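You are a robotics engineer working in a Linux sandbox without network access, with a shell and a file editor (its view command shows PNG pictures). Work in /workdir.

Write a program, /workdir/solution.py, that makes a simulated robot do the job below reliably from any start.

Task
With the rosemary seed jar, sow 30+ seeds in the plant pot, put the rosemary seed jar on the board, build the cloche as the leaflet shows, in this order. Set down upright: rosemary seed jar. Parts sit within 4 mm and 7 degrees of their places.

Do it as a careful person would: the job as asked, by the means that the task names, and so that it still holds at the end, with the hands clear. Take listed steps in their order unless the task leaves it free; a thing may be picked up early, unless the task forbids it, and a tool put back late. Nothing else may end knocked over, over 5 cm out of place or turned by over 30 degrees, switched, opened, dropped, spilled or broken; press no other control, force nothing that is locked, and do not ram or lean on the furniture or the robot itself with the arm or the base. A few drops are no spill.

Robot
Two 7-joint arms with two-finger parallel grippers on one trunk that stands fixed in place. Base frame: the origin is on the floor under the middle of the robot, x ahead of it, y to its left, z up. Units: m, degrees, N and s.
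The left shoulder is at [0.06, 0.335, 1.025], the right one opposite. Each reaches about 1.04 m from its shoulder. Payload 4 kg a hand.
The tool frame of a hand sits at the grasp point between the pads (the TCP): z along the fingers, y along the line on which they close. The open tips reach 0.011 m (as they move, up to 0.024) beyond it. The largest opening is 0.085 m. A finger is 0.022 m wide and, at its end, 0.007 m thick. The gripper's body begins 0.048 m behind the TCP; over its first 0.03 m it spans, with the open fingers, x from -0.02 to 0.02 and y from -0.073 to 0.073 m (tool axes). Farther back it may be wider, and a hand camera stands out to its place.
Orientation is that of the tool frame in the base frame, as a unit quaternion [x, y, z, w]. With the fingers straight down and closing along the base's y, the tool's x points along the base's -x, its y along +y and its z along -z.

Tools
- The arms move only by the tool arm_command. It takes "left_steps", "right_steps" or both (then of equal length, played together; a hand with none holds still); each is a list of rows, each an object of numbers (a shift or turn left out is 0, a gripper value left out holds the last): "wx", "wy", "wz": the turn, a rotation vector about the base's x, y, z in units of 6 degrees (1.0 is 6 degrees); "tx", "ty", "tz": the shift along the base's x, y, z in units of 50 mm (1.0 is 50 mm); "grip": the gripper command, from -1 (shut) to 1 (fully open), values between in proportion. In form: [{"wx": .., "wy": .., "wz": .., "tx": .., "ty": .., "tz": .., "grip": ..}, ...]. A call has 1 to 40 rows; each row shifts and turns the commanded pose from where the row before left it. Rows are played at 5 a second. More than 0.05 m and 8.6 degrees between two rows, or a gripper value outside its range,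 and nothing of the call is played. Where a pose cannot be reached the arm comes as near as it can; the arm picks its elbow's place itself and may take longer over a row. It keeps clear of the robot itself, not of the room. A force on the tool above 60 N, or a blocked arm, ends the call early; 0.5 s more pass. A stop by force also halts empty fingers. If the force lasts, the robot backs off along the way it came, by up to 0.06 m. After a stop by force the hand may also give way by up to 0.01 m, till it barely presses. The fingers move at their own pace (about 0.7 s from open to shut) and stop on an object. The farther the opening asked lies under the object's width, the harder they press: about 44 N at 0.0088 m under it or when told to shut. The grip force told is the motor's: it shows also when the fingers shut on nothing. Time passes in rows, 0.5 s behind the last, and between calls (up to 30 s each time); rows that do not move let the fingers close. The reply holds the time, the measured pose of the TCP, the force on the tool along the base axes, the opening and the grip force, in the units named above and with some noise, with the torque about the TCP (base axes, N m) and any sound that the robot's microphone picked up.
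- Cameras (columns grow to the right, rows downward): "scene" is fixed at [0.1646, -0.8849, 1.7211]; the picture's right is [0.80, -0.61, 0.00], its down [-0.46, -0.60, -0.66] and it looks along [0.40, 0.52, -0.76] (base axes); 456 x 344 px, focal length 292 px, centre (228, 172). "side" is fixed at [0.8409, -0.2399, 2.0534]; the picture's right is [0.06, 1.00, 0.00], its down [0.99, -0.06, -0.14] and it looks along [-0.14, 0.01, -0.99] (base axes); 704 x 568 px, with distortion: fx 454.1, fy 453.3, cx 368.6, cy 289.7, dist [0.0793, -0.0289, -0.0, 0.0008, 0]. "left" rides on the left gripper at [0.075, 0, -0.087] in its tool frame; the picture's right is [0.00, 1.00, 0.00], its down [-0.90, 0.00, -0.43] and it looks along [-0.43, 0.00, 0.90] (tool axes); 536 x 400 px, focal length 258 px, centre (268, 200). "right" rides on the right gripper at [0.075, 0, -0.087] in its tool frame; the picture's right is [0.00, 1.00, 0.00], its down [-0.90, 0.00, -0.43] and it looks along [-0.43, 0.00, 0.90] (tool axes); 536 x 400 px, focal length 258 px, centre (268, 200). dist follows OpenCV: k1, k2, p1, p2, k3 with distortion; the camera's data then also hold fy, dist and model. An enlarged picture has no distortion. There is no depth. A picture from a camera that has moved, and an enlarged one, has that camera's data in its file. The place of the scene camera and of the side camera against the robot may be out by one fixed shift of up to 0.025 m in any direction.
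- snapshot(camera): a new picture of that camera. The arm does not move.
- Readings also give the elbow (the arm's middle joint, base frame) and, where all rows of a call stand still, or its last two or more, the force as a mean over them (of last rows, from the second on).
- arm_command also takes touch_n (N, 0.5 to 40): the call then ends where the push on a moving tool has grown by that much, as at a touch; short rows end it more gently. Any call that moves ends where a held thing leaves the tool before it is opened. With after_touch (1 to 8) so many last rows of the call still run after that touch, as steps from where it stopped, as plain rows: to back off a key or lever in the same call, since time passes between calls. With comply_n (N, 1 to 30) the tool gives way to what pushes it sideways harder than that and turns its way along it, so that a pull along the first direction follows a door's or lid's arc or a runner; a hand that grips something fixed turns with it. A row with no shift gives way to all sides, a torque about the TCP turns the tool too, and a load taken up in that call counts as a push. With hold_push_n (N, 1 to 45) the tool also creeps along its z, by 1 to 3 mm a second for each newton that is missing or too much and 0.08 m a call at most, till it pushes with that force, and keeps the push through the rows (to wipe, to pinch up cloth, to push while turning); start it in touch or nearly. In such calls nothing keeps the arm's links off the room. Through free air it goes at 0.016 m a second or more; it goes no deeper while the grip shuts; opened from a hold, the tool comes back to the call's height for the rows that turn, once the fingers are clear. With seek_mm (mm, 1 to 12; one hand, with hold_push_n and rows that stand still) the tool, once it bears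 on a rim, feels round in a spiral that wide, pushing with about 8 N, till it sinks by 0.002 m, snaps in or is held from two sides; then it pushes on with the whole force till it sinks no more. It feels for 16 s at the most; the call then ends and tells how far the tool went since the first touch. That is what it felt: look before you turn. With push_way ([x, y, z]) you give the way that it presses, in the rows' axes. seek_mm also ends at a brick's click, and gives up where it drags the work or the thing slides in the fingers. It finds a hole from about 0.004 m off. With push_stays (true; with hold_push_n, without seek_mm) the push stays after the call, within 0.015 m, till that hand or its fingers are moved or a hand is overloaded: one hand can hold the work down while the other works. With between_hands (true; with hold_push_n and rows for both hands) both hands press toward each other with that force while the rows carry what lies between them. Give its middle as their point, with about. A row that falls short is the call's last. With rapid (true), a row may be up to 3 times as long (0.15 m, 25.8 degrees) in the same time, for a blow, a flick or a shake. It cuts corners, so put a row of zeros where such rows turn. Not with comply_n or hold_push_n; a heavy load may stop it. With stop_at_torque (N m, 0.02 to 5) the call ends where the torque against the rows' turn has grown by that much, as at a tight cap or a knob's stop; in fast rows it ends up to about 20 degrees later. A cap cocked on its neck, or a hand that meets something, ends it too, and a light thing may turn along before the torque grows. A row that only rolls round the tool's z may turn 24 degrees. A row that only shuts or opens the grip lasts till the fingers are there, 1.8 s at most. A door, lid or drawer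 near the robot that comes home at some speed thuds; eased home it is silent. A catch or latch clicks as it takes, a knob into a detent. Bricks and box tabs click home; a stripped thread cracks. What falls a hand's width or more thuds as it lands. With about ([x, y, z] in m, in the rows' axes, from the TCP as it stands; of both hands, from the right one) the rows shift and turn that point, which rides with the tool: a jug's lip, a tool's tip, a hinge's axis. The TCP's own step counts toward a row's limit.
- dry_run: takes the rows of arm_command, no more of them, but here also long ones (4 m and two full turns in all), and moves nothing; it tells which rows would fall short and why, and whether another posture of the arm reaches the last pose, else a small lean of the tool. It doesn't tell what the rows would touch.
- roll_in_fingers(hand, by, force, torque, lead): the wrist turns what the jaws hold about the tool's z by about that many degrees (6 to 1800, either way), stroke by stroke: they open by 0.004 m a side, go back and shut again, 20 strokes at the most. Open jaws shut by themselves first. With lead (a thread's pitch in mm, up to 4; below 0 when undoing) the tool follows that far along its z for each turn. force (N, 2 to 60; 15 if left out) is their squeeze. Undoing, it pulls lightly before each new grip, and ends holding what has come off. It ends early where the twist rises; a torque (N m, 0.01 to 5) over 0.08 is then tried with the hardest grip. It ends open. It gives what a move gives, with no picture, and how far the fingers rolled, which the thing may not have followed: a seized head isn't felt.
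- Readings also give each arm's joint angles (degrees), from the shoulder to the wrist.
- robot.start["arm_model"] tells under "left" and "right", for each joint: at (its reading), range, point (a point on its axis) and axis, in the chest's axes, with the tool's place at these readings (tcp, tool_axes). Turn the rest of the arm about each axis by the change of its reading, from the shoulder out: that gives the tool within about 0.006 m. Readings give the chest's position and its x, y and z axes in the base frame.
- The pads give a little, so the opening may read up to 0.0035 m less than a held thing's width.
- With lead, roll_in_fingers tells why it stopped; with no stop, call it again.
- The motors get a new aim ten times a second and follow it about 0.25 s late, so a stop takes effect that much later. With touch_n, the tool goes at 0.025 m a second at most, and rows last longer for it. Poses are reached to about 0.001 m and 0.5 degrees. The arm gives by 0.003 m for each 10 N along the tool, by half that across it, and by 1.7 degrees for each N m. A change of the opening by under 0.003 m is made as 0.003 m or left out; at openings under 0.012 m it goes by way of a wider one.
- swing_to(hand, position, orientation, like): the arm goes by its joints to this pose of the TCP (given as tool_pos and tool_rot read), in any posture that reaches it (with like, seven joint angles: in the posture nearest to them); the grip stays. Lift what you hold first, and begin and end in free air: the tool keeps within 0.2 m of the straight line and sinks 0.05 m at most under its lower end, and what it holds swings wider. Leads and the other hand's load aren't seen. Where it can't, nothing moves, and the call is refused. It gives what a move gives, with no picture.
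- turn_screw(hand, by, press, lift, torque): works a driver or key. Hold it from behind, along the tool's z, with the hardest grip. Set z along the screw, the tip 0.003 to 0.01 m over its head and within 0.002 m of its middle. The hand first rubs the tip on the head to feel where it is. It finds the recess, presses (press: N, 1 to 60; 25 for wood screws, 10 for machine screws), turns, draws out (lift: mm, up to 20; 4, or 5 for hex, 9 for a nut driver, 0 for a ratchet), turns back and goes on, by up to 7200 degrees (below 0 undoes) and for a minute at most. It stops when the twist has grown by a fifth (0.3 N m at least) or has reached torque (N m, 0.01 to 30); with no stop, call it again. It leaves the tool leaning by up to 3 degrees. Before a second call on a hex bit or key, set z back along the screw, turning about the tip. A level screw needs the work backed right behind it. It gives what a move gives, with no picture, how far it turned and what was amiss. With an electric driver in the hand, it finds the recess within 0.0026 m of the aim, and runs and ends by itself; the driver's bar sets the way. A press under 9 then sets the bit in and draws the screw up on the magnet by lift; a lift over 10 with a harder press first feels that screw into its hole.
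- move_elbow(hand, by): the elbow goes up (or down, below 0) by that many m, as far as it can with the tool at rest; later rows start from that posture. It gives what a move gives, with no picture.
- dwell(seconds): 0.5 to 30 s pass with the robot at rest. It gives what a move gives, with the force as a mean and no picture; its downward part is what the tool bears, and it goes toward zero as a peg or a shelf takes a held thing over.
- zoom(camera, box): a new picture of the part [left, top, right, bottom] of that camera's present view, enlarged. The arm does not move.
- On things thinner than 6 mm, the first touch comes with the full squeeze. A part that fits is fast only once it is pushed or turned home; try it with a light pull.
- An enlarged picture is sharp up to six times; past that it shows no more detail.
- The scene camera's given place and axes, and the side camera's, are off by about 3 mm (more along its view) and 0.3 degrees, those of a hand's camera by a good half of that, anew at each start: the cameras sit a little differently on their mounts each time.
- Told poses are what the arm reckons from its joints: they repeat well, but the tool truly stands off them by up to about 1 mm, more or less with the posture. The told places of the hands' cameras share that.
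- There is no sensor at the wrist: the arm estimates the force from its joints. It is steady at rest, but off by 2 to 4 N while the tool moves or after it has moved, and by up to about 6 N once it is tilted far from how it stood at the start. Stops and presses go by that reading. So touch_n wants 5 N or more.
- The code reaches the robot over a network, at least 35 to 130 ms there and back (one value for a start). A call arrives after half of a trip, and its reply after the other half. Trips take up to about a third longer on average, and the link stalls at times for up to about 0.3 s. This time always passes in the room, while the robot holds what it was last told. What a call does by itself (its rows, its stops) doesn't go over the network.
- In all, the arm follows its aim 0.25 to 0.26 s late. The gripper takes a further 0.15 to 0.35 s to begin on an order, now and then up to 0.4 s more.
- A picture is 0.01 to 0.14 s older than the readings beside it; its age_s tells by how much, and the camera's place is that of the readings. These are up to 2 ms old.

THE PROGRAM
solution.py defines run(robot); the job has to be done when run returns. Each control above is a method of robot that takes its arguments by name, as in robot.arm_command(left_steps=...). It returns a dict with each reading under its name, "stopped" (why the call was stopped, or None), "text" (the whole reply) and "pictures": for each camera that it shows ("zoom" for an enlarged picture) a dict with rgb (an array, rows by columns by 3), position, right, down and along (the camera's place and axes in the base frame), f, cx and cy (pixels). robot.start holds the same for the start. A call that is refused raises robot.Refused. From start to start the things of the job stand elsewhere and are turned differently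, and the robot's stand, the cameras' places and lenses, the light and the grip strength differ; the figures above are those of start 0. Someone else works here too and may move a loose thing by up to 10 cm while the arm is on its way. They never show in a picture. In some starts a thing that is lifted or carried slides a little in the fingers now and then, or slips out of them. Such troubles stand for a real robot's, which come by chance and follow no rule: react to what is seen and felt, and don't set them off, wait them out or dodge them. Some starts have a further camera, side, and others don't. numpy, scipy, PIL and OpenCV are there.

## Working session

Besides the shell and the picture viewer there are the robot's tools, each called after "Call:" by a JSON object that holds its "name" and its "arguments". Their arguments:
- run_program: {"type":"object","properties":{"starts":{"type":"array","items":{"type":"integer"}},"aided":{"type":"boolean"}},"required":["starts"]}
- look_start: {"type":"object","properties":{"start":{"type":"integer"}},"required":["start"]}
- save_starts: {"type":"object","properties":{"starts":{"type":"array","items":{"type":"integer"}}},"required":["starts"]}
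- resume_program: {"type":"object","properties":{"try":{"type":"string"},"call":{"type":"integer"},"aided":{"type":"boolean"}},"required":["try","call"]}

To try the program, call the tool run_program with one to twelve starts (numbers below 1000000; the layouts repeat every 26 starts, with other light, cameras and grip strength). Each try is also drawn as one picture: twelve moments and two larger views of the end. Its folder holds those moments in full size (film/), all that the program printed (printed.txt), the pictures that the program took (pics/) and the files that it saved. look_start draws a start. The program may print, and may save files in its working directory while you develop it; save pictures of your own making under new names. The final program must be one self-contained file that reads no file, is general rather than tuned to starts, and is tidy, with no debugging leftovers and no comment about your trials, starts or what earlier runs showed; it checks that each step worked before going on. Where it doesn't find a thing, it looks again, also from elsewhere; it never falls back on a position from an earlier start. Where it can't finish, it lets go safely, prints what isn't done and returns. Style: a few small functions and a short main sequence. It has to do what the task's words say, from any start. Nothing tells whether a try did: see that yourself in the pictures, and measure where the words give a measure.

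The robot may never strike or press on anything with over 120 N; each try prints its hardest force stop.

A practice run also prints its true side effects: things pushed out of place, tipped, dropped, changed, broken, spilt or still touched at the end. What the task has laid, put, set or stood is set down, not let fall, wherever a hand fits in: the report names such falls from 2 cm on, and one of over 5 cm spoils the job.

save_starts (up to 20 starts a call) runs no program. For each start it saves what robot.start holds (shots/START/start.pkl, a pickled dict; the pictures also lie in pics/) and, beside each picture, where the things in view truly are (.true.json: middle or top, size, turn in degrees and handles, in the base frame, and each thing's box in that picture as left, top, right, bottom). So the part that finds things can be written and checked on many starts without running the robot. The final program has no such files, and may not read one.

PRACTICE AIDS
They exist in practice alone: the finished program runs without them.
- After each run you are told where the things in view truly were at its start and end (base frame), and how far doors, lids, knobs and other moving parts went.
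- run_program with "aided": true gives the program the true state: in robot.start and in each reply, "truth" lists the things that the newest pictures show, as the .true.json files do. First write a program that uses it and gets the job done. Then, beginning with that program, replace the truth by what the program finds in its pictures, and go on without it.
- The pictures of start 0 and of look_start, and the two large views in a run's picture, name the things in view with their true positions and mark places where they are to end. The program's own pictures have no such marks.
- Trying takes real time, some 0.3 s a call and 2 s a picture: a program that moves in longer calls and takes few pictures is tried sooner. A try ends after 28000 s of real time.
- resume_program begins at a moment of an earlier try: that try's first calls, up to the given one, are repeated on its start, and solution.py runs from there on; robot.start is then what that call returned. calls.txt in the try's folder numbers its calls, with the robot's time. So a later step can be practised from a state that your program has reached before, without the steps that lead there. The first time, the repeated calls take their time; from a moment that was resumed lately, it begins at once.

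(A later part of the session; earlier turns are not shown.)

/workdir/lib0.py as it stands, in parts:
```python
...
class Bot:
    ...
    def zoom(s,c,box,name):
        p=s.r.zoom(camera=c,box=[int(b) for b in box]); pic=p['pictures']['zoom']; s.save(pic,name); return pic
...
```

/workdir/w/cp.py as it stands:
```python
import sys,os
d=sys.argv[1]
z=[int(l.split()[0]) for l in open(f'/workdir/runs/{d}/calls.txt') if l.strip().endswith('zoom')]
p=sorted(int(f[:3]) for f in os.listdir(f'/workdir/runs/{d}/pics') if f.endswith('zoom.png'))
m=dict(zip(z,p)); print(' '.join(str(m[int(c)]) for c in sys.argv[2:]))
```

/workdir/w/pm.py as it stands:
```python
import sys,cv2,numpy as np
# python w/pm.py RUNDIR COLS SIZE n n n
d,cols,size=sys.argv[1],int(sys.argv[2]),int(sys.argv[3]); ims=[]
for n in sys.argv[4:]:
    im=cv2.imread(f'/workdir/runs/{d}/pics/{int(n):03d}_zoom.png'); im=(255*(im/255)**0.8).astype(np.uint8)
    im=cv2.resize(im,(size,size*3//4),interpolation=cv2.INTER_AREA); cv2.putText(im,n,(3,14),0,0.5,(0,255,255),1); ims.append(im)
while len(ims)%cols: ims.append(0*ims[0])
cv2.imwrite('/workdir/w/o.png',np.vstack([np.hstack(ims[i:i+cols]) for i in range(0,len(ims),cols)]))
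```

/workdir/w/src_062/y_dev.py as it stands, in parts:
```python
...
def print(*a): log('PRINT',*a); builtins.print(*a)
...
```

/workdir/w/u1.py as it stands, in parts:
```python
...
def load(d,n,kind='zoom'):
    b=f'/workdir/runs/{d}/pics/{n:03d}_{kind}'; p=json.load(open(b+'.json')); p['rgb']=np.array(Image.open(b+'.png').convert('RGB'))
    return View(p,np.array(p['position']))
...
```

Call:
{"name": "run_program", "arguments": {"starts": [178,179,182,210,185,187,189,191,193,197,203,207]}}

```text
start 178: the program ran to its end; ended at 492 s after 263 calls; force stops 0; side effects: none; picture: runs/062_start178/film.png
truly, at the start (base frame, m): rosemary seed jar middle [0.585, 0.297, 0.843], turned -85.0 degrees; plant pot middle [0.781, -0.086, 0.846], turned -79.0 degrees; board top [0.56, -0.089, 0.808], turned -88.0 degrees; cloche dish middle [0.56, -0.089, 0.826], turned -88.0 degrees; plant stake middle [0.506, 0.142, 0.869], turned -88.0 degrees; stem thermometer middle [0.599, 0.151, 0.869], turned -88.0 degrees; clear dome middle [0.567, -0.283, 0.901], turned -88.0 degrees; vent plug middle [0.604, 0.063, 0.82], turned -88.0 degrees; stake holder middle [0.551, 0.146, 0.823], turned -88.0 degrees; wooden dibber middle [0.735, 0.251, 0.813], turned 82.0 degrees; cloche board middle [0.56, -0.089, 0.804], turned -88.0 degrees; soil tamper middle [0.825, 0.28, 0.839], turned -90.0 degrees
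truly, at the end (base frame, m): rosemary seed jar middle [0.495, 0.061, 0.851], turned -7.0 degrees; plant pot middle [0.561, -0.09, 0.878], turned -68.0 degrees; board top [0.56, -0.089, 0.808], turned -88.0 degrees; cloche dish middle [0.56, -0.089, 0.826], turned -88.0 degrees; plant stake middle [0.558, -0.031, 0.872], turned -88.0 degrees; stem thermometer middle [0.565, -0.15, 0.872], turned -86.0 degrees; clear dome middle [0.561, -0.088, 0.908], turned -64.0 degrees; vent plug middle [0.562, -0.088, 1.002], turned -88.0 degrees; cloche board middle [0.56, -0.089, 0.804], turned -88.0 degrees; stake holder middle [0.551, 0.146, 0.823], turned -88.0 degrees; cloche leaflet middle [0.55, -0.612, 0.933], turned -91.0 degrees
truly, parts that move: seed drawer slides from 0 (shut) to 300 (open) mm: 0 at the start, 0 to 0 on the way, 0 at the end; kitchen scale tare button slides from 0 (shut) to 2 (open) mm: -0 at the start, -0 to -0 on the way, -0 at the end; label drawer slides from 0 (shut) to 300 (open) mm: 0 at the start, 0 to 0 on the way, 0 at the end; mister nozzle turns from 0 (shut) to 90 (open) degrees: 90 at the start, 90 to 90 on the way, 90 at the end; mister trigger turns from 0 (shut) to 20 (open) degrees: -0 at the start, -0 to -0 on the way, -0 at the end
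Done: the seeds are sown, the jar is on the board and the cloche is built.

start 179: the program ran to its end; ended at 490 s after 258 calls; force stops 0; side effects: none; picture: runs/062_start179/film.png
truly, at the start (base frame, m): rosemary seed jar middle [0.661, 0.225, 0.843], turned -88.0 degrees; plant pot middle [0.828, -0.019, 0.846], turned -112.0 degrees; board top [0.609, -0.116, 0.808], turned -91.0 degrees; cloche dish middle [0.609, -0.116, 0.826], turned -91.0 degrees; plant stake middle [0.567, 0.117, 0.869], turned -91.0 degrees; stem thermometer middle [0.66, 0.12, 0.869], turned -91.0 degrees; clear dome middle [0.606, -0.311, 0.901], turned -91.0 degrees; vent plug middle [0.661, 0.033, 0.82], turned -91.0 degrees; cloche board middle [0.609, -0.116, 0.804], turned -91.0 degrees; stake holder middle [0.613, 0.118, 0.823], turned -91.0 degrees
truly, at the end (base frame, m): rosemary seed jar middle [0.553, 0.017, 0.851], turned -100.0 degrees; plant pot middle [0.609, -0.117, 0.878], turned -114.0 degrees; board top [0.609, -0.117, 0.808], turned -91.0 degrees; cloche dish middle [0.609, -0.117, 0.826], turned -91.0 degrees; plant stake middle [0.61, -0.058, 0.872], turned -90.0 degrees; stem thermometer middle [0.607, -0.177, 0.872], turned -102.0 degrees; clear dome middle [0.611, -0.117, 0.908], turned -79.0 degrees; vent plug middle [0.611, -0.118, 1.001], turned -66.0 degrees; cloche board middle [0.609, -0.117, 0.804], turned -91.0 degrees; stake holder middle [0.612, 0.12, 0.823], turned -91.0 degrees
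truly, parts that move: seed drawer slides from 0 (shut) to 300 (open) mm: 0 at the start, 0 to 0 on the way, 0 at the end; label drawer slides from 0 (shut) to 300 (open) mm: 0 at the start, 0 to 0 on the way, 0 at the end; mister nozzle turns from 0 (shut) to 90 (open) degrees: 90 at the start, 90 to 90 on the way, 90 at the end; mister trigger turns from 0 (shut) to 20 (open) degrees: -0 at the start, -0 to -0 on the way, -0 at the end
Done: the seeds are sown, the jar is on the board and the cloche is built.

start 182: the program ran to its end; ended at 522 s after 262 calls; force stops 0; side effects: none; picture: runs/062_start182/film.png
truly, at the start (base frame, m): rosemary seed jar middle [0.697, 0.279, 0.843], turned -76.0 degrees; plant pot middle [0.924, -0.106, 0.846], turned 79.0 degrees; board top [0.656, -0.09, 0.808], turned -92.0 degrees; cloche dish middle [0.656, -0.09, 0.826], turned -92.0 degrees; plant stake middle [0.618, 0.144, 0.869], turned -92.0 degrees; stem thermometer middle [0.711, 0.146, 0.869], turned -92.0 degrees; clear dome middle [0.65, -0.285, 0.901], turned -92.0 degrees; vent plug middle [0.711, 0.058, 0.82], turned -92.0 degrees; cloche board middle [0.656, -0.09, 0.804], turned -92.0 degrees; stake holder middle [0.663, 0.145, 0.823], turned -92.0 degrees
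truly, at the end (base frame, m): rosemary seed jar middle [0.599, 0.046, 0.851], turned -100.0 degrees; plant pot middle [0.658, -0.09, 0.878], turned 78.0 degrees; board top [0.656, -0.09, 0.808], turned -92.0 degrees; cloche dish middle [0.657, -0.09, 0.826], turned -92.0 degrees; plant stake middle [0.658, -0.032, 0.872], turned -92.0 degrees; stem thermometer middle [0.657, -0.151, 0.872], turned -103.0 degrees; clear dome middle [0.656, -0.091, 0.908], turned -44.0 degrees; vent plug middle [0.657, -0.091, 1.001], turned -104.0 degrees; cloche board middle [0.656, -0.09, 0.804], turned -92.0 degrees; stake holder middle [0.663, 0.144, 0.823], turned -92.0 degrees
truly, parts that move: seed drawer slides from 0 (shut) to 300 (open) mm: 0 at the start, 0 to 0 on the way, 0 at the end; label drawer slides from 0 (shut) to 300 (open) mm: 0 at the start, 0 to 0 on the way, 0 at the end; kitchen scale tare button slides from 0 (shut) to 2 (open) mm: -0 at the start, -0 to -0 on the way, -0 at the end; mister nozzle turns from 0 (shut) to 90 (open) degrees: 90 at the start, 90 to 90 on the way, 90 at the end; mister trigger turns from 0 (shut) to 20 (open) degrees: -0 at the start, -0 to -0 on the way, -0 at the end
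Done: the seeds are sown, the jar is on the board and the cloche is built.

start 210: the program ran to its end; ended at 536 s after 272 calls; force stops 0; side effects: none; picture: runs/062_start210/film.png
truly, at the start (base frame, m): rosemary seed jar middle [0.68, 0.309, 0.843], turned -92.0 degrees; plant pot middle [0.893, -0.04, 0.846], turned 154.0 degrees; board top [0.665, -0.085, 0.81], turned 95.0 degrees; cloche dish middle [0.665, -0.085, 0.828], turned 95.0 degrees; plant stake middle [0.729, -0.318, 0.872], turned 95.0 degrees; stem thermometer middle [0.637, -0.325, 0.871], turned 95.0 degrees; clear dome middle [0.647, 0.109, 0.903], turned 95.0 degrees; vent plug middle [0.628, -0.239, 0.822], turned 95.0 degrees; cloche board middle [0.665, -0.085, 0.806], turned 95.0 degrees; stake holder middle [0.685, -0.319, 0.825], turned 95.0 degrees
truly, at the end (base frame, m): rosemary seed jar middle [0.739, -0.214, 0.854], turned -116.0 degrees; plant pot middle [0.666, -0.084, 0.879], turned 166.0 degrees; board top [0.665, -0.085, 0.81], turned 95.0 degrees; cloche dish middle [0.665, -0.085, 0.828], turned 95.0 degrees; plant stake middle [0.669, -0.143, 0.874], turned 94.0 degrees; stem thermometer middle [0.656, -0.027, 0.874], turned 108.0 degrees; clear dome middle [0.665, -0.084, 0.91], turned 82.0 degrees; vent plug middle [0.665, -0.084, 1.003], turned 107.0 degrees; cloche board middle [0.665, -0.085, 0.806], turned 95.0 degrees; stake holder middle [0.685, -0.319, 0.825], turned 95.0 degrees; plant label middle [0.796, -0.299, 0.804], turned -82.0 degrees
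truly, parts that move: seed drawer slides from 0 (shut) to 300 (open) mm: 0 at the start, 0 to 0 on the way, 0 at the end; label drawer slides from 0 (shut) to 300 (open) mm: 0 at the start, 0 to 0 on the way, 0 at the end; mister nozzle turns from 0 (shut) to 90 (open) degrees: 90 at the start, 90 to 90 on the way, 90 at the end; mister trigger turns from 0 (shut) to 20 (open) degrees: -0 at the start, -0 to -0 on the way, -0 at the end; propagator switch turns from -12 (shut) to 12 (open) degrees: -12 at the start, -12 to -12 on the way, -12 at the end; cloth drawer slides from 0 (shut) to 300 (open) mm: 0 at the start, 0 to 0 on the way, 0 at the end
Setback: the dome is not where it was.
Done: the seeds are sown, the jar is on the board and the cloche is built.

start 185: the program ran to its end; ended at 561 s after 268 calls; force stops 0; side effects: none; picture: runs/062_start185/film.png
truly, at the start (base frame, m): rosemary seed jar middle [0.65, 0.39, 0.843], turned -87.0 degrees; plant pot middle [0.877, -0.103, 0.846], turned -118.0 degrees; board top [0.616, 0.029, 0.808], turned -91.0 degrees; cloche dish middle [0.616, 0.029, 0.826], turned -91.0 degrees; plant stake middle [0.577, 0.263, 0.869], turned -91.0 degrees; stem thermometer middle [0.67, 0.265, 0.869], turned -91.0 degrees; clear dome middle [0.612, -0.166, 0.901], turned -91.0 degrees; vent plug middle [0.67, 0.178, 0.82], turned -91.0 degrees; stake holder middle [0.622, 0.264, 0.823], turned -91.0 degrees; cloche board middle [0.616, 0.029, 0.804], turned -91.0 degrees
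truly, at the end (base frame, m): rosemary seed jar middle [0.561, 0.193, 0.851], turned 22.0 degrees; plant pot middle [0.617, 0.027, 0.878], turned -130.0 degrees; board top [0.617, 0.029, 0.808], turned -91.0 degrees; cloche dish middle [0.617, 0.029, 0.826], turned -91.0 degrees; plant stake middle [0.617, 0.087, 0.872], turned -90.0 degrees; stem thermometer middle [0.613, -0.032, 0.872], turned -101.0 degrees; clear dome middle [0.615, 0.028, 0.908], turned -91.0 degrees; vent plug middle [0.616, 0.028, 1.001], turned -91.0 degrees; cloche board middle [0.617, 0.029, 0.804], turned -91.0 degrees; stake holder middle [0.622, 0.264, 0.823], turned -91.0 degrees
truly, parts that move: seed drawer slides from 0 (shut) to 300 (open) mm: 0 at the start, 0 to 0 on the way, 0 at the end; kitchen scale tare button slides from 0 (shut) to 2 (open) mm: -0 at the start, -0 to -0 on the way, -0 at the end; mister nozzle turns from 0 (shut) to 90 (open) degrees: 90 at the start, 90 to 90 on the way, 90 at the end; mister trigger turns from 0 (shut) to 20 (open) degrees: -0 at the start, -0 to -0 on the way, -0 at the end; label drawer slides from 0 (shut) to 300 (open) mm: 0 at the start, 0 to 0 on the way, 0 at the end
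Setback: the arm cannot swing there (it found no way there; nothing moved).
Done: the seeds are sown, the jar is on the board and the cloche is built.

start 187: the program ran to its end; ended at 563 s after 285 calls; force stops 0; side effects: none; picture: runs/062_start187/film.png
truly, at the start (base frame, m): rosemary seed jar middle [0.673, 0.323, 0.843], turned -82.0 degrees; plant pot middle [0.883, -0.199, 0.846], turned 139.0 degrees; board top [0.653, -0.031, 0.808], turned -91.0 degrees; cloche dish middle [0.653, -0.031, 0.826], turned -91.0 degrees; plant stake middle [0.613, 0.202, 0.869], turned -91.0 degrees; stem thermometer middle [0.705, 0.205, 0.869], turned -91.0 degrees; clear dome middle [0.649, -0.226, 0.901], turned -91.0 degrees; vent plug middle [0.706, 0.118, 0.82], turned -91.0 degrees; cloche leaflet middle [0.665, -0.656, 0.933], turned -88.0 degrees; stake holder middle [0.658, 0.204, 0.823], turned -91.0 degrees
truly, at the end (base frame, m): rosemary seed jar middle [0.595, 0.106, 0.851], turned -107.0 degrees; plant pot middle [0.655, -0.031, 0.878], turned 151.0 degrees; board top [0.653, -0.031, 0.808], turned -91.0 degrees; cloche dish middle [0.653, -0.031, 0.826], turned -91.0 degrees; plant stake middle [0.654, 0.027, 0.872], turned -90.0 degrees; stem thermometer middle [0.65, -0.092, 0.872], turned -100.0 degrees; clear dome middle [0.655, -0.031, 0.908], turned -91.0 degrees; vent plug middle [0.655, -0.031, 1.001], turned -103.0 degrees; cloche board middle [0.653, -0.031, 0.804], turned -91.0 degrees; stake holder middle [0.657, 0.205, 0.823], turned -91.0 degrees
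truly, parts that move: seed drawer slides from 0 (shut) to 300 (open) mm: 0 at the start, 0 to 0 on the way, 0 at the end; label drawer slides from 0 (shut) to 300 (open) mm: 0 at the start, 0 to 0 on the way, 0 at the end; mister nozzle turns from 0 (shut) to 90 (open) degrees: 90 at the start, 90 to 90 on the way, 90 at the end; mister trigger turns from 0 (shut) to 20 (open) degrees: -0 at the start, -0 to -0 on the way, -0 at the end; propagator switch turns from -12 (shut) to 12 (open) degrees: -12 at the start, -12 to -12 on the way, -12 at the end; cloth drawer slides from 0 (shut) to 300 (open) mm: 0 at the start, 0 to 0 on the way, 0 at the end
Setback: the dome is not where it was.
Done: the seeds are sown, the jar is on the board and the cloche is built.

start 189: the program ran to its end; ended at 500 s after 262 calls; force stops 0; side effects: none; picture: runs/062_start189/film.png
truly, at the start (base frame, m): rosemary seed jar middle [0.605, 0.307, 0.843], turned -77.0 degrees; plant pot middle [0.84, -0.025, 0.846], turned 120.0 degrees; board top [0.559, -0.049, 0.808], turned -89.0 degrees; cloche dish middle [0.559, -0.049, 0.826], turned -89.0 degrees; plant stake middle [0.51, 0.183, 0.869], turned -89.0 degrees; stem thermometer middle [0.603, 0.189, 0.869], turned -89.0 degrees; clear dome middle [0.563, -0.244, 0.901], turned -89.0 degrees; vent plug middle [0.607, 0.102, 0.82], turned -89.0 degrees; stake holder middle [0.555, 0.186, 0.823], turned -89.0 degrees; cloche board middle [0.559, -0.049, 0.804], turned -89.0 degrees; wooden dibber middle [0.735, 0.251, 0.813], turned 82.0 degrees
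truly, at the end (base frame, m): rosemary seed jar middle [0.496, 0.101, 0.851], turned 19.0 degrees; plant pot middle [0.558, -0.051, 0.878], turned 130.0 degrees; board top [0.559, -0.049, 0.808], turned -89.0 degrees; cloche dish middle [0.559, -0.049, 0.826], turned -89.0 degrees; plant stake middle [0.558, 0.008, 0.872], turned -89.0 degrees; stem thermometer middle [0.56, -0.11, 0.872], turned -104.0 degrees; clear dome middle [0.56, -0.049, 0.908], turned -65.0 degrees; vent plug middle [0.561, -0.049, 1.001], turned -100.0 degrees; cloche board middle [0.559, -0.049, 0.804], turned -89.0 degrees; stake holder middle [0.555, 0.186, 0.823], turned -89.0 degrees; cloche leaflet middle [0.563, -0.631, 0.933], turned -87.0 degrees
truly, parts that move: seed drawer slides from 0 (shut) to 300 (open) mm: 0 at the start, 0 to 0 on the way, 0 at the end; kitchen scale tare button slides from 0 (shut) to 2 (open) mm: -0 at the start, -0 to -0 on the way, -0 at the end; label drawer slides from 0 (shut) to 300 (open) mm: 0 at the start, 0 to 0 on the way, 0 at the end; mister nozzle turns from 0 (shut) to 90 (open) degrees: 90 at the start, 90 to 90 on the way, 90 at the end; mister trigger turns from 0 (shut) to 20 (open) degrees: -0 at the start, -0 to -0 on the way, -0 at the end
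Done: the seeds are sown, the jar is on the board and the cloche is built.

start 191: the program ran to its end; ended at 563 s after 289 calls; force stops 0; side effects: none; picture: runs/062_start191/film.png
truly, at the start (base frame, m): rosemary seed jar middle [0.669, 0.338, 0.843], turned -96.0 degrees; plant pot middle [0.851, -0.023, 0.846], turned 71.0 degrees; board top [0.626, -0.018, 0.808], turned -90.0 degrees; cloche dish middle [0.626, -0.018, 0.826], turned -90.0 degrees; plant stake middle [0.582, 0.216, 0.869], turned -90.0 degrees; stem thermometer middle [0.675, 0.22, 0.869], turned -90.0 degrees; clear dome middle [0.624, -0.213, 0.901], turned -90.0 degrees; vent plug middle [0.677, 0.132, 0.82], turned -90.0 degrees; stake holder middle [0.627, 0.217, 0.823], turned -90.0 degrees; cloche board middle [0.626, -0.018, 0.804], turned -90.0 degrees
truly, at the end (base frame, m): rosemary seed jar middle [0.565, 0.118, 0.851], turned -105.0 degrees; plant pot middle [0.625, -0.017, 0.878], turned 71.0 degrees; board top [0.626, -0.018, 0.808], turned -90.0 degrees; cloche dish middle [0.626, -0.018, 0.826], turned -90.0 degrees; plant stake middle [0.626, 0.041, 0.872], turned -90.0 degrees; stem thermometer middle [0.625, -0.079, 0.872], turned -107.0 degrees; clear dome middle [0.624, -0.018, 0.908], turned -90.0 degrees; vent plug middle [0.625, -0.018, 1.001], turned -102.0 degrees; cloche board middle [0.626, -0.018, 0.804], turned -90.0 degrees; stake holder middle [0.627, 0.218, 0.823], turned -90.0 degrees
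truly, parts that move: seed drawer slides from 0 (shut) to 300 (open) mm: 0 at the start, 0 to 0 on the way, 0 at the end; label drawer slides from 0 (shut) to 300 (open) mm: 0 at the start, 0 to 0 on the way, 0 at the end; mister nozzle turns from 0 (shut) to 90 (open) degrees: 90 at the start, 90 to 90 on the way, 90 at the end; mister trigger turns from 0 (shut) to 20 (open) degrees: -0 at the start, -0 to -0 on the way, -0 at the end
Setback: the jar has slipped.
Done: the seeds are sown, the jar is on the board and the cloche is built.

start 193: the program ran to its end; ended at 507 s after 266 calls; force stops 0; side effects: none; picture: runs/062_start193/film.png
truly, at the start (base frame, m): rosemary seed jar middle [0.578, 0.326, 0.843], turned -79.0 degrees; plant pot middle [0.856, 0.03, 0.846], turned -174.0 degrees; board top [0.575, -0.032, 0.808], turned -89.0 degrees; cloche dish middle [0.575, -0.032, 0.826], turned -89.0 degrees; plant stake middle [0.527, 0.2, 0.869], turned -89.0 degrees; stem thermometer middle [0.62, 0.206, 0.869], turned -89.0 degrees; clear dome middle [0.577, -0.227, 0.901], turned -89.0 degrees; vent plug middle [0.623, 0.118, 0.82], turned -89.0 degrees; cloche board middle [0.575, -0.032, 0.804], turned -89.0 degrees; stake holder middle [0.572, 0.203, 0.823], turned -89.0 degrees
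truly, at the end (base frame, m): rosemary seed jar middle [0.515, 0.102, 0.851], turned -102.0 degrees; plant pot middle [0.576, -0.032, 0.878], turned -174.0 degrees; board top [0.575, -0.032, 0.808], turned -89.0 degrees; cloche dish middle [0.575, -0.032, 0.826], turned -89.0 degrees; plant stake middle [0.574, 0.025, 0.872], turned -90.0 degrees; stem thermometer middle [0.576, -0.094, 0.872], turned -108.0 degrees; clear dome middle [0.574, -0.033, 0.908], turned -70.0 degrees; vent plug middle [0.575, -0.034, 1.001], turned -90.0 degrees; cloche board middle [0.575, -0.032, 0.804], turned -89.0 degrees; stake holder middle [0.573, 0.203, 0.823], turned -89.0 degrees
truly, parts that move: seed drawer slides from 0 (shut) to 300 (open) mm: 0 at the start, 0 to 0 on the way, 0 at the end; label drawer slides from 0 (shut) to 300 (open) mm: 0 at the start, 0 to 0 on the way, 0 at the end; kitchen scale tare button slides from 0 (shut) to 2 (open) mm: -0 at the start, -0 to -0 on the way, -0 at the end; mister nozzle turns from 0 (shut) to 90 (open) degrees: 90 at the start, 90 to 90 on the way, 90 at the end; mister trigger turns from 0 (shut) to 20 (open) degrees: -0 at the start, -0 to -0 on the way, -0 at the end
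Setback: the dome is not where it was.
Done: the seeds are sown, the jar is on the board and the cloche is built.

start 197: the program ran to its end; ended at 502 s after 262 calls; force stops 0; side effects: none; picture: runs/062_start197/film.png
truly, at the start (base frame, m): rosemary seed jar middle [0.597, 0.304, 0.843], turned -80.0 degrees; plant pot middle [0.814, -0.128, 0.846], turned 147.0 degrees; board top [0.566, -0.055, 0.808], turned -90.0 degrees; cloche dish middle [0.566, -0.055, 0.826], turned -90.0 degrees; plant stake middle [0.521, 0.178, 0.869], turned -90.0 degrees; stem thermometer middle [0.614, 0.183, 0.869], turned -90.0 degrees; clear dome middle [0.566, -0.25, 0.901], turned -90.0 degrees; vent plug middle [0.616, 0.095, 0.82], turned -90.0 degrees; stake holder middle [0.566, 0.18, 0.823], turned -90.0 degrees; cloche board middle [0.566, -0.055, 0.804], turned -90.0 degrees; wooden dibber middle [0.735, 0.251, 0.813], turned 82.0 degrees
truly, at the end (base frame, m): rosemary seed jar middle [0.506, 0.062, 0.851], turned -120.0 degrees; plant pot middle [0.566, -0.055, 0.878], turned 159.0 degrees; board top [0.566, -0.055, 0.808], turned -90.0 degrees; cloche dish middle [0.566, -0.055, 0.826], turned -90.0 degrees; plant stake middle [0.566, 0.004, 0.872], turned -90.0 degrees; stem thermometer middle [0.567, -0.116, 0.872], turned -105.0 degrees; clear dome middle [0.565, -0.054, 0.908], turned -66.0 degrees; vent plug middle [0.565, -0.054, 1.001], turned -90.0 degrees; cloche board middle [0.566, -0.055, 0.804], turned -90.0 degrees; stake holder middle [0.567, 0.181, 0.823], turned -90.0 degrees
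truly, parts that move: seed drawer slides from 0 (shut) to 300 (open) mm: 0 at the start, 0 to 0 on the way, 0 at the end; label drawer slides from 0 (shut) to 300 (open) mm: 0 at the start, 0 to 0 on the way, 0 at the end; mister nozzle turns from 0 (shut) to 90 (open) degrees: 90 at the start, 90 to 90 on the way, 90 at the end; mister trigger turns from 0 (shut) to 20 (open) degrees: -0 at the start, -0 to -0 on the way, -0 at the end
Done: the seeds are sown, the jar is on the board and the cloche is built.

start 203: the program ran to its end; ended at 542 s after 295 calls; force stops 0; side effects: none; picture: runs/062_start203/film.png
truly, at the start (base frame, m): rosemary seed jar middle [0.651, 0.405, 0.843], turned -90.0 degrees; plant pot middle [0.882, -0.076, 0.846], turned -137.0 degrees; board top [0.617, 0.039, 0.808], turned 87.0 degrees; cloche dish middle [0.617, 0.039, 0.826], turned 87.0 degrees; plant stake middle [0.65, -0.2, 0.869], turned 87.0 degrees; stem thermometer middle [0.563, -0.196, 0.869], turned 87.0 degrees; clear dome middle [0.626, 0.234, 0.901], turned 87.0 degrees; vent plug middle [0.56, -0.108, 0.82], turned 87.0 degrees; cloche leaflet middle [0.632, -0.477, 0.933], turned -92.0 degrees; cloth drawer middle [0.671, -0.48, 0.689], slid to 0.0 (shut 0.0, open 0.3); cloche board middle [0.617, 0.039, 0.804], turned 87.0 degrees; pot saucer middle [0.825, -0.61, 0.812], turned -90.0 degrees
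truly, at the end (base frame, m): rosemary seed jar middle [0.631, -0.11, 0.851], turned -68.0 degrees; plant pot middle [0.616, 0.04, 0.878], turned -139.0 degrees; board top [0.617, 0.039, 0.808], turned 87.0 degrees; cloche dish middle [0.617, 0.04, 0.826], turned 87.0 degrees; plant stake middle [0.614, -0.019, 0.872], turned 87.0 degrees; stem thermometer middle [0.621, 0.101, 0.872], turned 96.0 degrees; clear dome middle [0.617, 0.038, 0.908], turned 63.0 degrees; vent plug middle [0.618, 0.038, 1.001], turned 88.0 degrees; cloche board middle [0.617, 0.039, 0.804], turned 87.0 degrees; stake holder middle [0.606, -0.195, 0.823], turned 87.0 degrees
truly, parts that move: cloth drawer slides from 0 (shut) to 300 (open) mm: 0 at the start, 0 to 0 on the way, 0 at the end; seed drawer slides from 0 (shut) to 300 (open) mm: 0 at the start, 0 to 0 on the way, 0 at the end; kitchen scale tare button slides from 0 (shut) to 2 (open) mm: -0 at the start, -0 to -0 on the way, -0 at the end; label drawer slides from 0 (shut) to 300 (open) mm: 0 at the start, 0 to 0 on the way, 0 at the end; mister nozzle turns from 0 (shut) to 90 (open) degrees: 90 at the start, 90 to 90 on the way, 90 at the end; mister trigger turns from 0 (shut) to 20 (open) degrees: -0 at the start, -0 to -0 on the way, -0 at the end
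Setback: the dome has slipped.
Done: the seeds are sown, the jar is on the board and the cloche is built.

start 207: the program ran to its end; ended at 461 s after 252 calls; force stops 0; side effects: none; picture: runs/062_start207/film.png
truly, at the start (base frame, m): rosemary seed jar middle [0.733, 0.283, 0.843], turned -94.0 degrees; plant pot middle [0.899, -0.053, 0.846], turned 93.0 degrees; board top [0.653, -0.102, 0.808], turned 95.0 degrees; cloche dish middle [0.653, -0.102, 0.826], turned 95.0 degrees; plant stake middle [0.716, -0.335, 0.869], turned 95.0 degrees; stem thermometer middle [0.629, -0.343, 0.869], turned 94.0 degrees; clear dome middle [0.637, 0.092, 0.901], turned 95.0 degrees; vent plug middle [0.615, -0.256, 0.82], turned 95.0 degrees; cloche leaflet middle [0.672, -0.708, 0.933], turned -86.0 degrees; cloche board middle [0.653, -0.102, 0.804], turned 95.0 degrees
truly, at the end (base frame, m): rosemary seed jar middle [0.683, -0.251, 0.851], turned -130.0 degrees; plant pot middle [0.654, -0.103, 0.878], turned 82.0 degrees; board top [0.653, -0.102, 0.808], turned 95.0 degrees; cloche dish middle [0.653, -0.102, 0.826], turned 95.0 degrees; plant stake middle [0.658, -0.162, 0.872], turned 95.0 degrees; stem thermometer middle [0.646, -0.042, 0.872], turned 105.0 degrees; clear dome middle [0.652, -0.102, 0.908], turned 131.0 degrees; vent plug middle [0.652, -0.103, 1.001], turned 107.0 degrees; cloche board middle [0.653, -0.102, 0.804], turned 95.0 degrees; stake holder middle [0.671, -0.336, 0.823], turned 95.0 degrees
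truly, parts that move: seed drawer slides from 0 (shut) to 300 (open) mm: 0 at the start, 0 to 0 on the way, 0 at the end; kitchen scale tare button slides from 0 (shut) to 2 (open) mm: -0 at the start, -0 to -0 on the way, -0 at the end; label drawer slides from 0 (shut) to 300 (open) mm: 0 at the start, 0 to 0 on the way, 0 at the end; mister nozzle turns from 0 (shut) to 90 (open) degrees: 90 at the start, 90 to 90 on the way, 90 at the end; mister trigger turns from 0 (shut) to 20 (open) degrees: -0 at the start, -0 to -0 on the way, -0 at the end; cloth drawer slides from 0 (shut) to 300 (open) mm: 0 at the start, 0 to 0 on the way, 0 at the end
Done: the seeds are sown, the jar is on the board and the cloche is built.
```

```bash
cd /workdir; cat > w/off.py <<'EOF'
import numpy as np,sys
# start, dish x y yaw, pot, stake, thermometer, dome, plug (mm)
for l in sys.stdin:
    v=list(map(float,l.split()))
    if not v: continue
    d=np.array(v[1:3]); h=np.array([np.cos(np.radians(v[3])),np.sin(np.radians(v[3]))]); P=np.array(v[4:]).reshape(5,2)
    print(int(v[0]),dict(zip(('pot','stake','therm','dome','plug'),[round(float(np.linalg.norm(p-d-u*58.5*h)),1) for p,u in zip(P,(0,-1,1,0,0))])))
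EOF
python w/off.py <<'EOF'
178 560 -89 -88 561 -90 558 -31 565 -150 561 -88 562 -88
179 609 -117 -91 609 -117 610 -58 607 -177 611 -117 611 -118
182 657 -90 -92 658 -90 658 -32 657 -151 656 -91 657 -91
210 665 -85 95 666 -84 669 -143 656 -27 665 -84 665 -84
185 617 29 -91 617 27 617 87 613 -32 615 28 616 28
187 653 -31 -91 655 -31 654 27 650 -92 655 -31 655 -31
189 559 -49 -89 558 -51 558 8 560 -110 560 -49 561 -49
191 626 -18 -90 625 -17 626 41 625 -79 624 -18 625 -18
193 575 -32 -89 576 -32 574 25 576 -94 574 -33 575 -34
197 566 -55 -90 566 -55 566 4 567 -116 565 -54 565 -54
203 617 40 87 616 40 614 -19 621 101 617 38 618 38
207 653 -102 95 654 -103 658 -162 646 -42 652 -102 652 -103
EOF
cat > w/seeds.py <<'EOF'
import sys,glob,json,os,cv2,numpy as np
ims=[]
for d in sorted(glob.glob(f'/workdir/runs/{sys.argv[1]}_start*')):
    P=[(f,json.load(open(f))) for f in sorted(glob.glob(d+'/pics/*zoom.json'))]
    k=[i for i,(f,p) in enumerate(P) if abs(p['position'][2]-1.0824)<0.003 and abs(p['along'][0]-0.18)<0.01 and abs(p['along'][1])<0.02][0]
    im=cv2.imread(P[k-1][0].replace('.json','.png'))[20:380,88:448]; im=(255*(im/255)**0.7).astype(np.uint8)
    cv2.putText(im,d[-3:],(3,16),0,0.6,(0,255,255),2); ims.append(im)
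while len(ims)%4: ims.append(0*ims[0])
cv2.imwrite('/workdir/w/a.png',np.vstack([np.hstack(ims[i:i+4]) for i in range(0,len(ims),4)]))
EOF
python w/seeds.py 062; awk 'NR>16&&NR<75{printf "%s:%s ", $1,substr($4,1,5)}' runs/062_start191/calls.txt; echo; awk 'NR>190&&NR<250{printf "%s:%s ", $1,substr($4,1,5)}' runs/062_start203/calls.txt
```

```text
178 {'pot': 1.4, 'stake': 0.5, 'therm': 3.9, 'dome': 1.4, 'plug': 2.2}
179 {'pot': 0.0, 'stake': 0.5, 'therm': 1.8, 'dome': 2.0, 'plug': 2.2}
182 {'pot': 1.0, 'stake': 1.1, 'therm': 3.3, 'dome': 1.4, 'plug': 1.0}
210 {'pot': 1.4, 'stake': 1.1, 'therm': 3.9, 'dome': 1.0, 'plug': 1.0}
185 {'pot': 2.0, 'stake': 1.1, 'therm': 3.9, 'dome': 2.2, 'plug': 1.4}
187 {'pot': 2.0, 'stake': 0.5, 'therm': 3.2, 'dome': 2.0, 'plug': 2.0}
189 {'pot': 2.2, 'stake': 1.5, 'therm': 2.5, 'dome': 1.0, 'plug': 2.0}
191 {'pot': 1.4, 'stake': 0.5, 'therm': 2.7, 'dome': 2.0, 'plug': 1.0}
193 {'pot': 1.0, 'stake': 1.5, 'therm': 3.5, 'dome': 1.4, 'plug': 2.0}
197 {'pot': 0.0, 'stake': 0.5, 'therm': 2.7, 'dome': 1.4, 'plug': 1.4}
203 {'pot': 1.0, 'stake': 0.6, 'therm': 2.7, 'dome': 2.0, 'plug': 2.2}
207 {'pot': 1.4, 'stake': 1.7, 'therm': 2.6, 'dome': 1.0, 'plug': 1.4}
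17:zoom 18:swing 19:arm_c 20:zoom 21:arm_c 22:zoom 23:arm_c 24:zoom 25:arm_c 26:zoom 27:arm_c 28:zoom 29:arm_c 30:arm_c 31:dwell 32:arm_c 33:zoom 34:arm_c 35:dwell 36:arm_c 37:arm_c 38:arm_c 39:swing 40:zoom 41:zoom 42:zoom 43:zoom 44:zoom 45:zoom 46:swing 47:arm_c 48:zoom 49:arm_c 50:zoom 51:arm_c 52:zoom 53:arm_c 54:zoom 55:arm_c 56:zoom 57:arm_c 58:arm_c 59:dwell 60:arm_c 61:zoom 62:arm_c 63:arm_c 64:arm_c 65:zoom 66:arm_c 67:arm_c 68:arm_c 69:arm_c 70:arm_c 71:zoom 72:arm_c 73:arm_c 74:arm_c 
191:arm_c 192:arm_c 193:arm_c 194:zoom 195:arm_c 196:swing 197:swing 198:arm_c 199:arm_c 200:zoom 201:arm_c 202:zoom 203:arm_c 204:zoom 205:arm_c 206:zoom 207:arm_c 208:arm_c 209:dwell 210:arm_c 211:zoom 212:arm_c 213:dwell 214:arm_c 215:arm_c 216:arm_c 217:swing 218:swing 219:zoom 220:zoom 221:zoom 222:zoom 223:zoom 224:zoom 225:swing 226:swing 227:arm_c 228:arm_c 229:zoom 230:arm_c 231:zoom 232:arm_c 233:zoom 234:arm_c 235:zoom 236:arm_c 237:arm_c 238:dwell 239:arm_c 240:zoom 241:arm_c 242:arm_c 243:arm_c 244:zoom 245:zoom 246:arm_c 247:arm_c 248:arm_c 249:arm_c 
```

View /workdir/w/a.png

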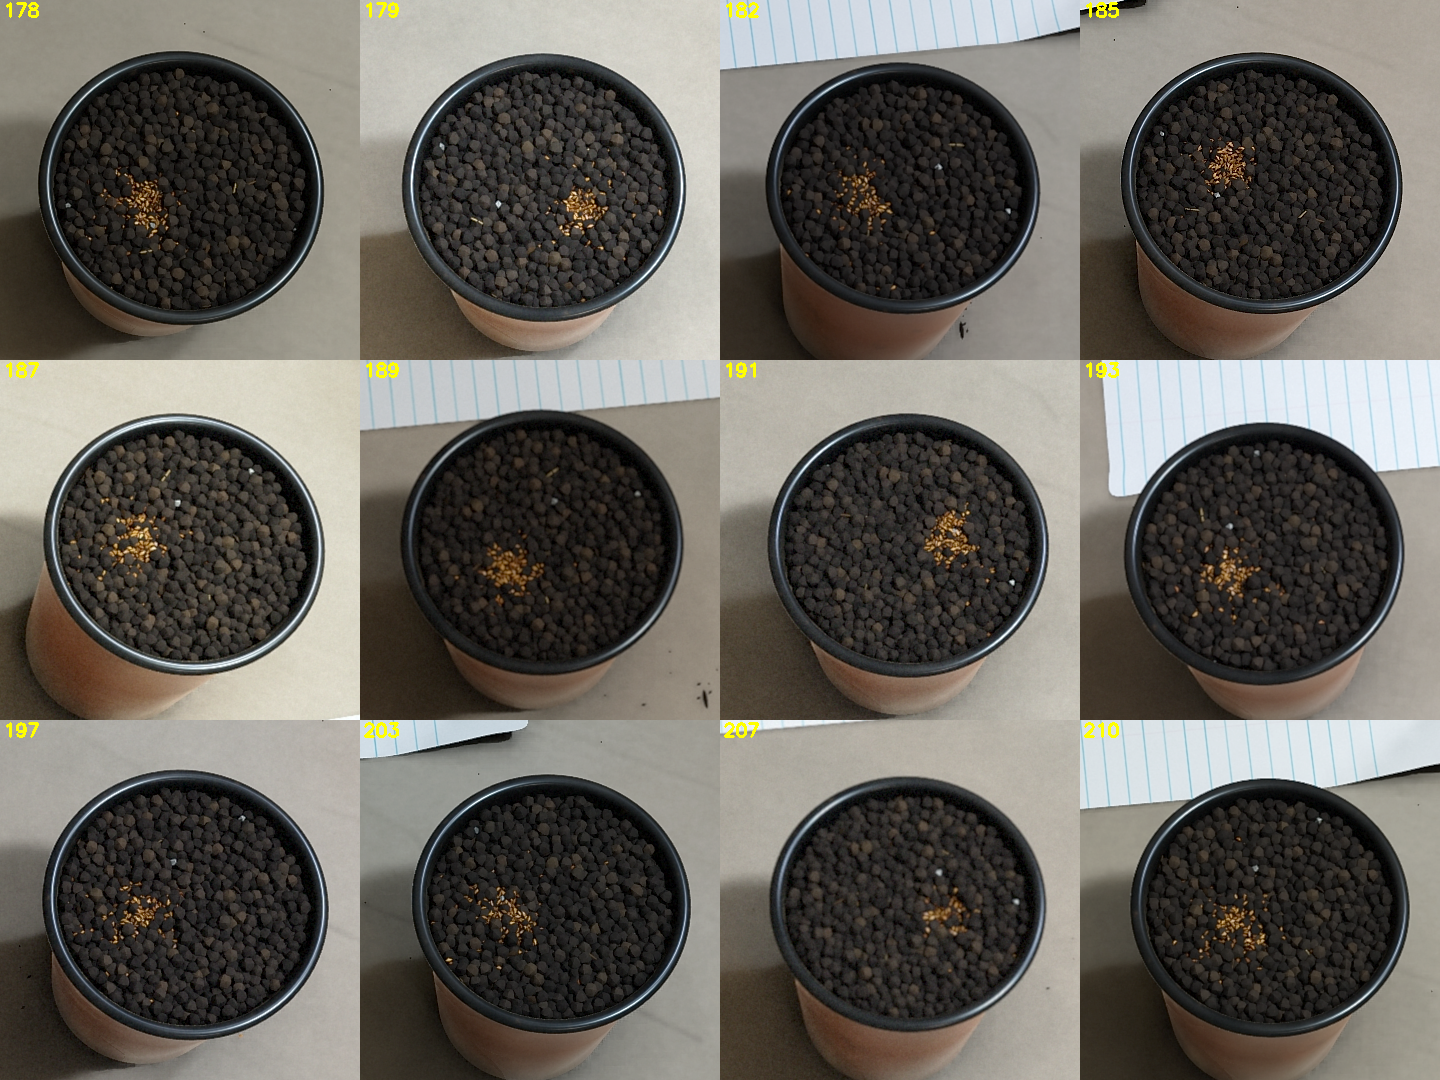

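```bash
cd /workdir; a=$(python w/cp.py 062_start191 33 45 48); python w/pm.py 062_start191 3 400 $a; cp w/o.png w/a.png; a=$(python w/cp.py 062_start203 211 224 229); python w/pm.py 062_start203 3 400 $a; python -c "
import cv2,numpy as np
cv2.imwrite('/workdir/w/o.png',np.vstack([cv2.imread('/workdir/w/a.png'),cv2.imread('/workdir/w/o.png')]))"
```

```text
(no output)
```

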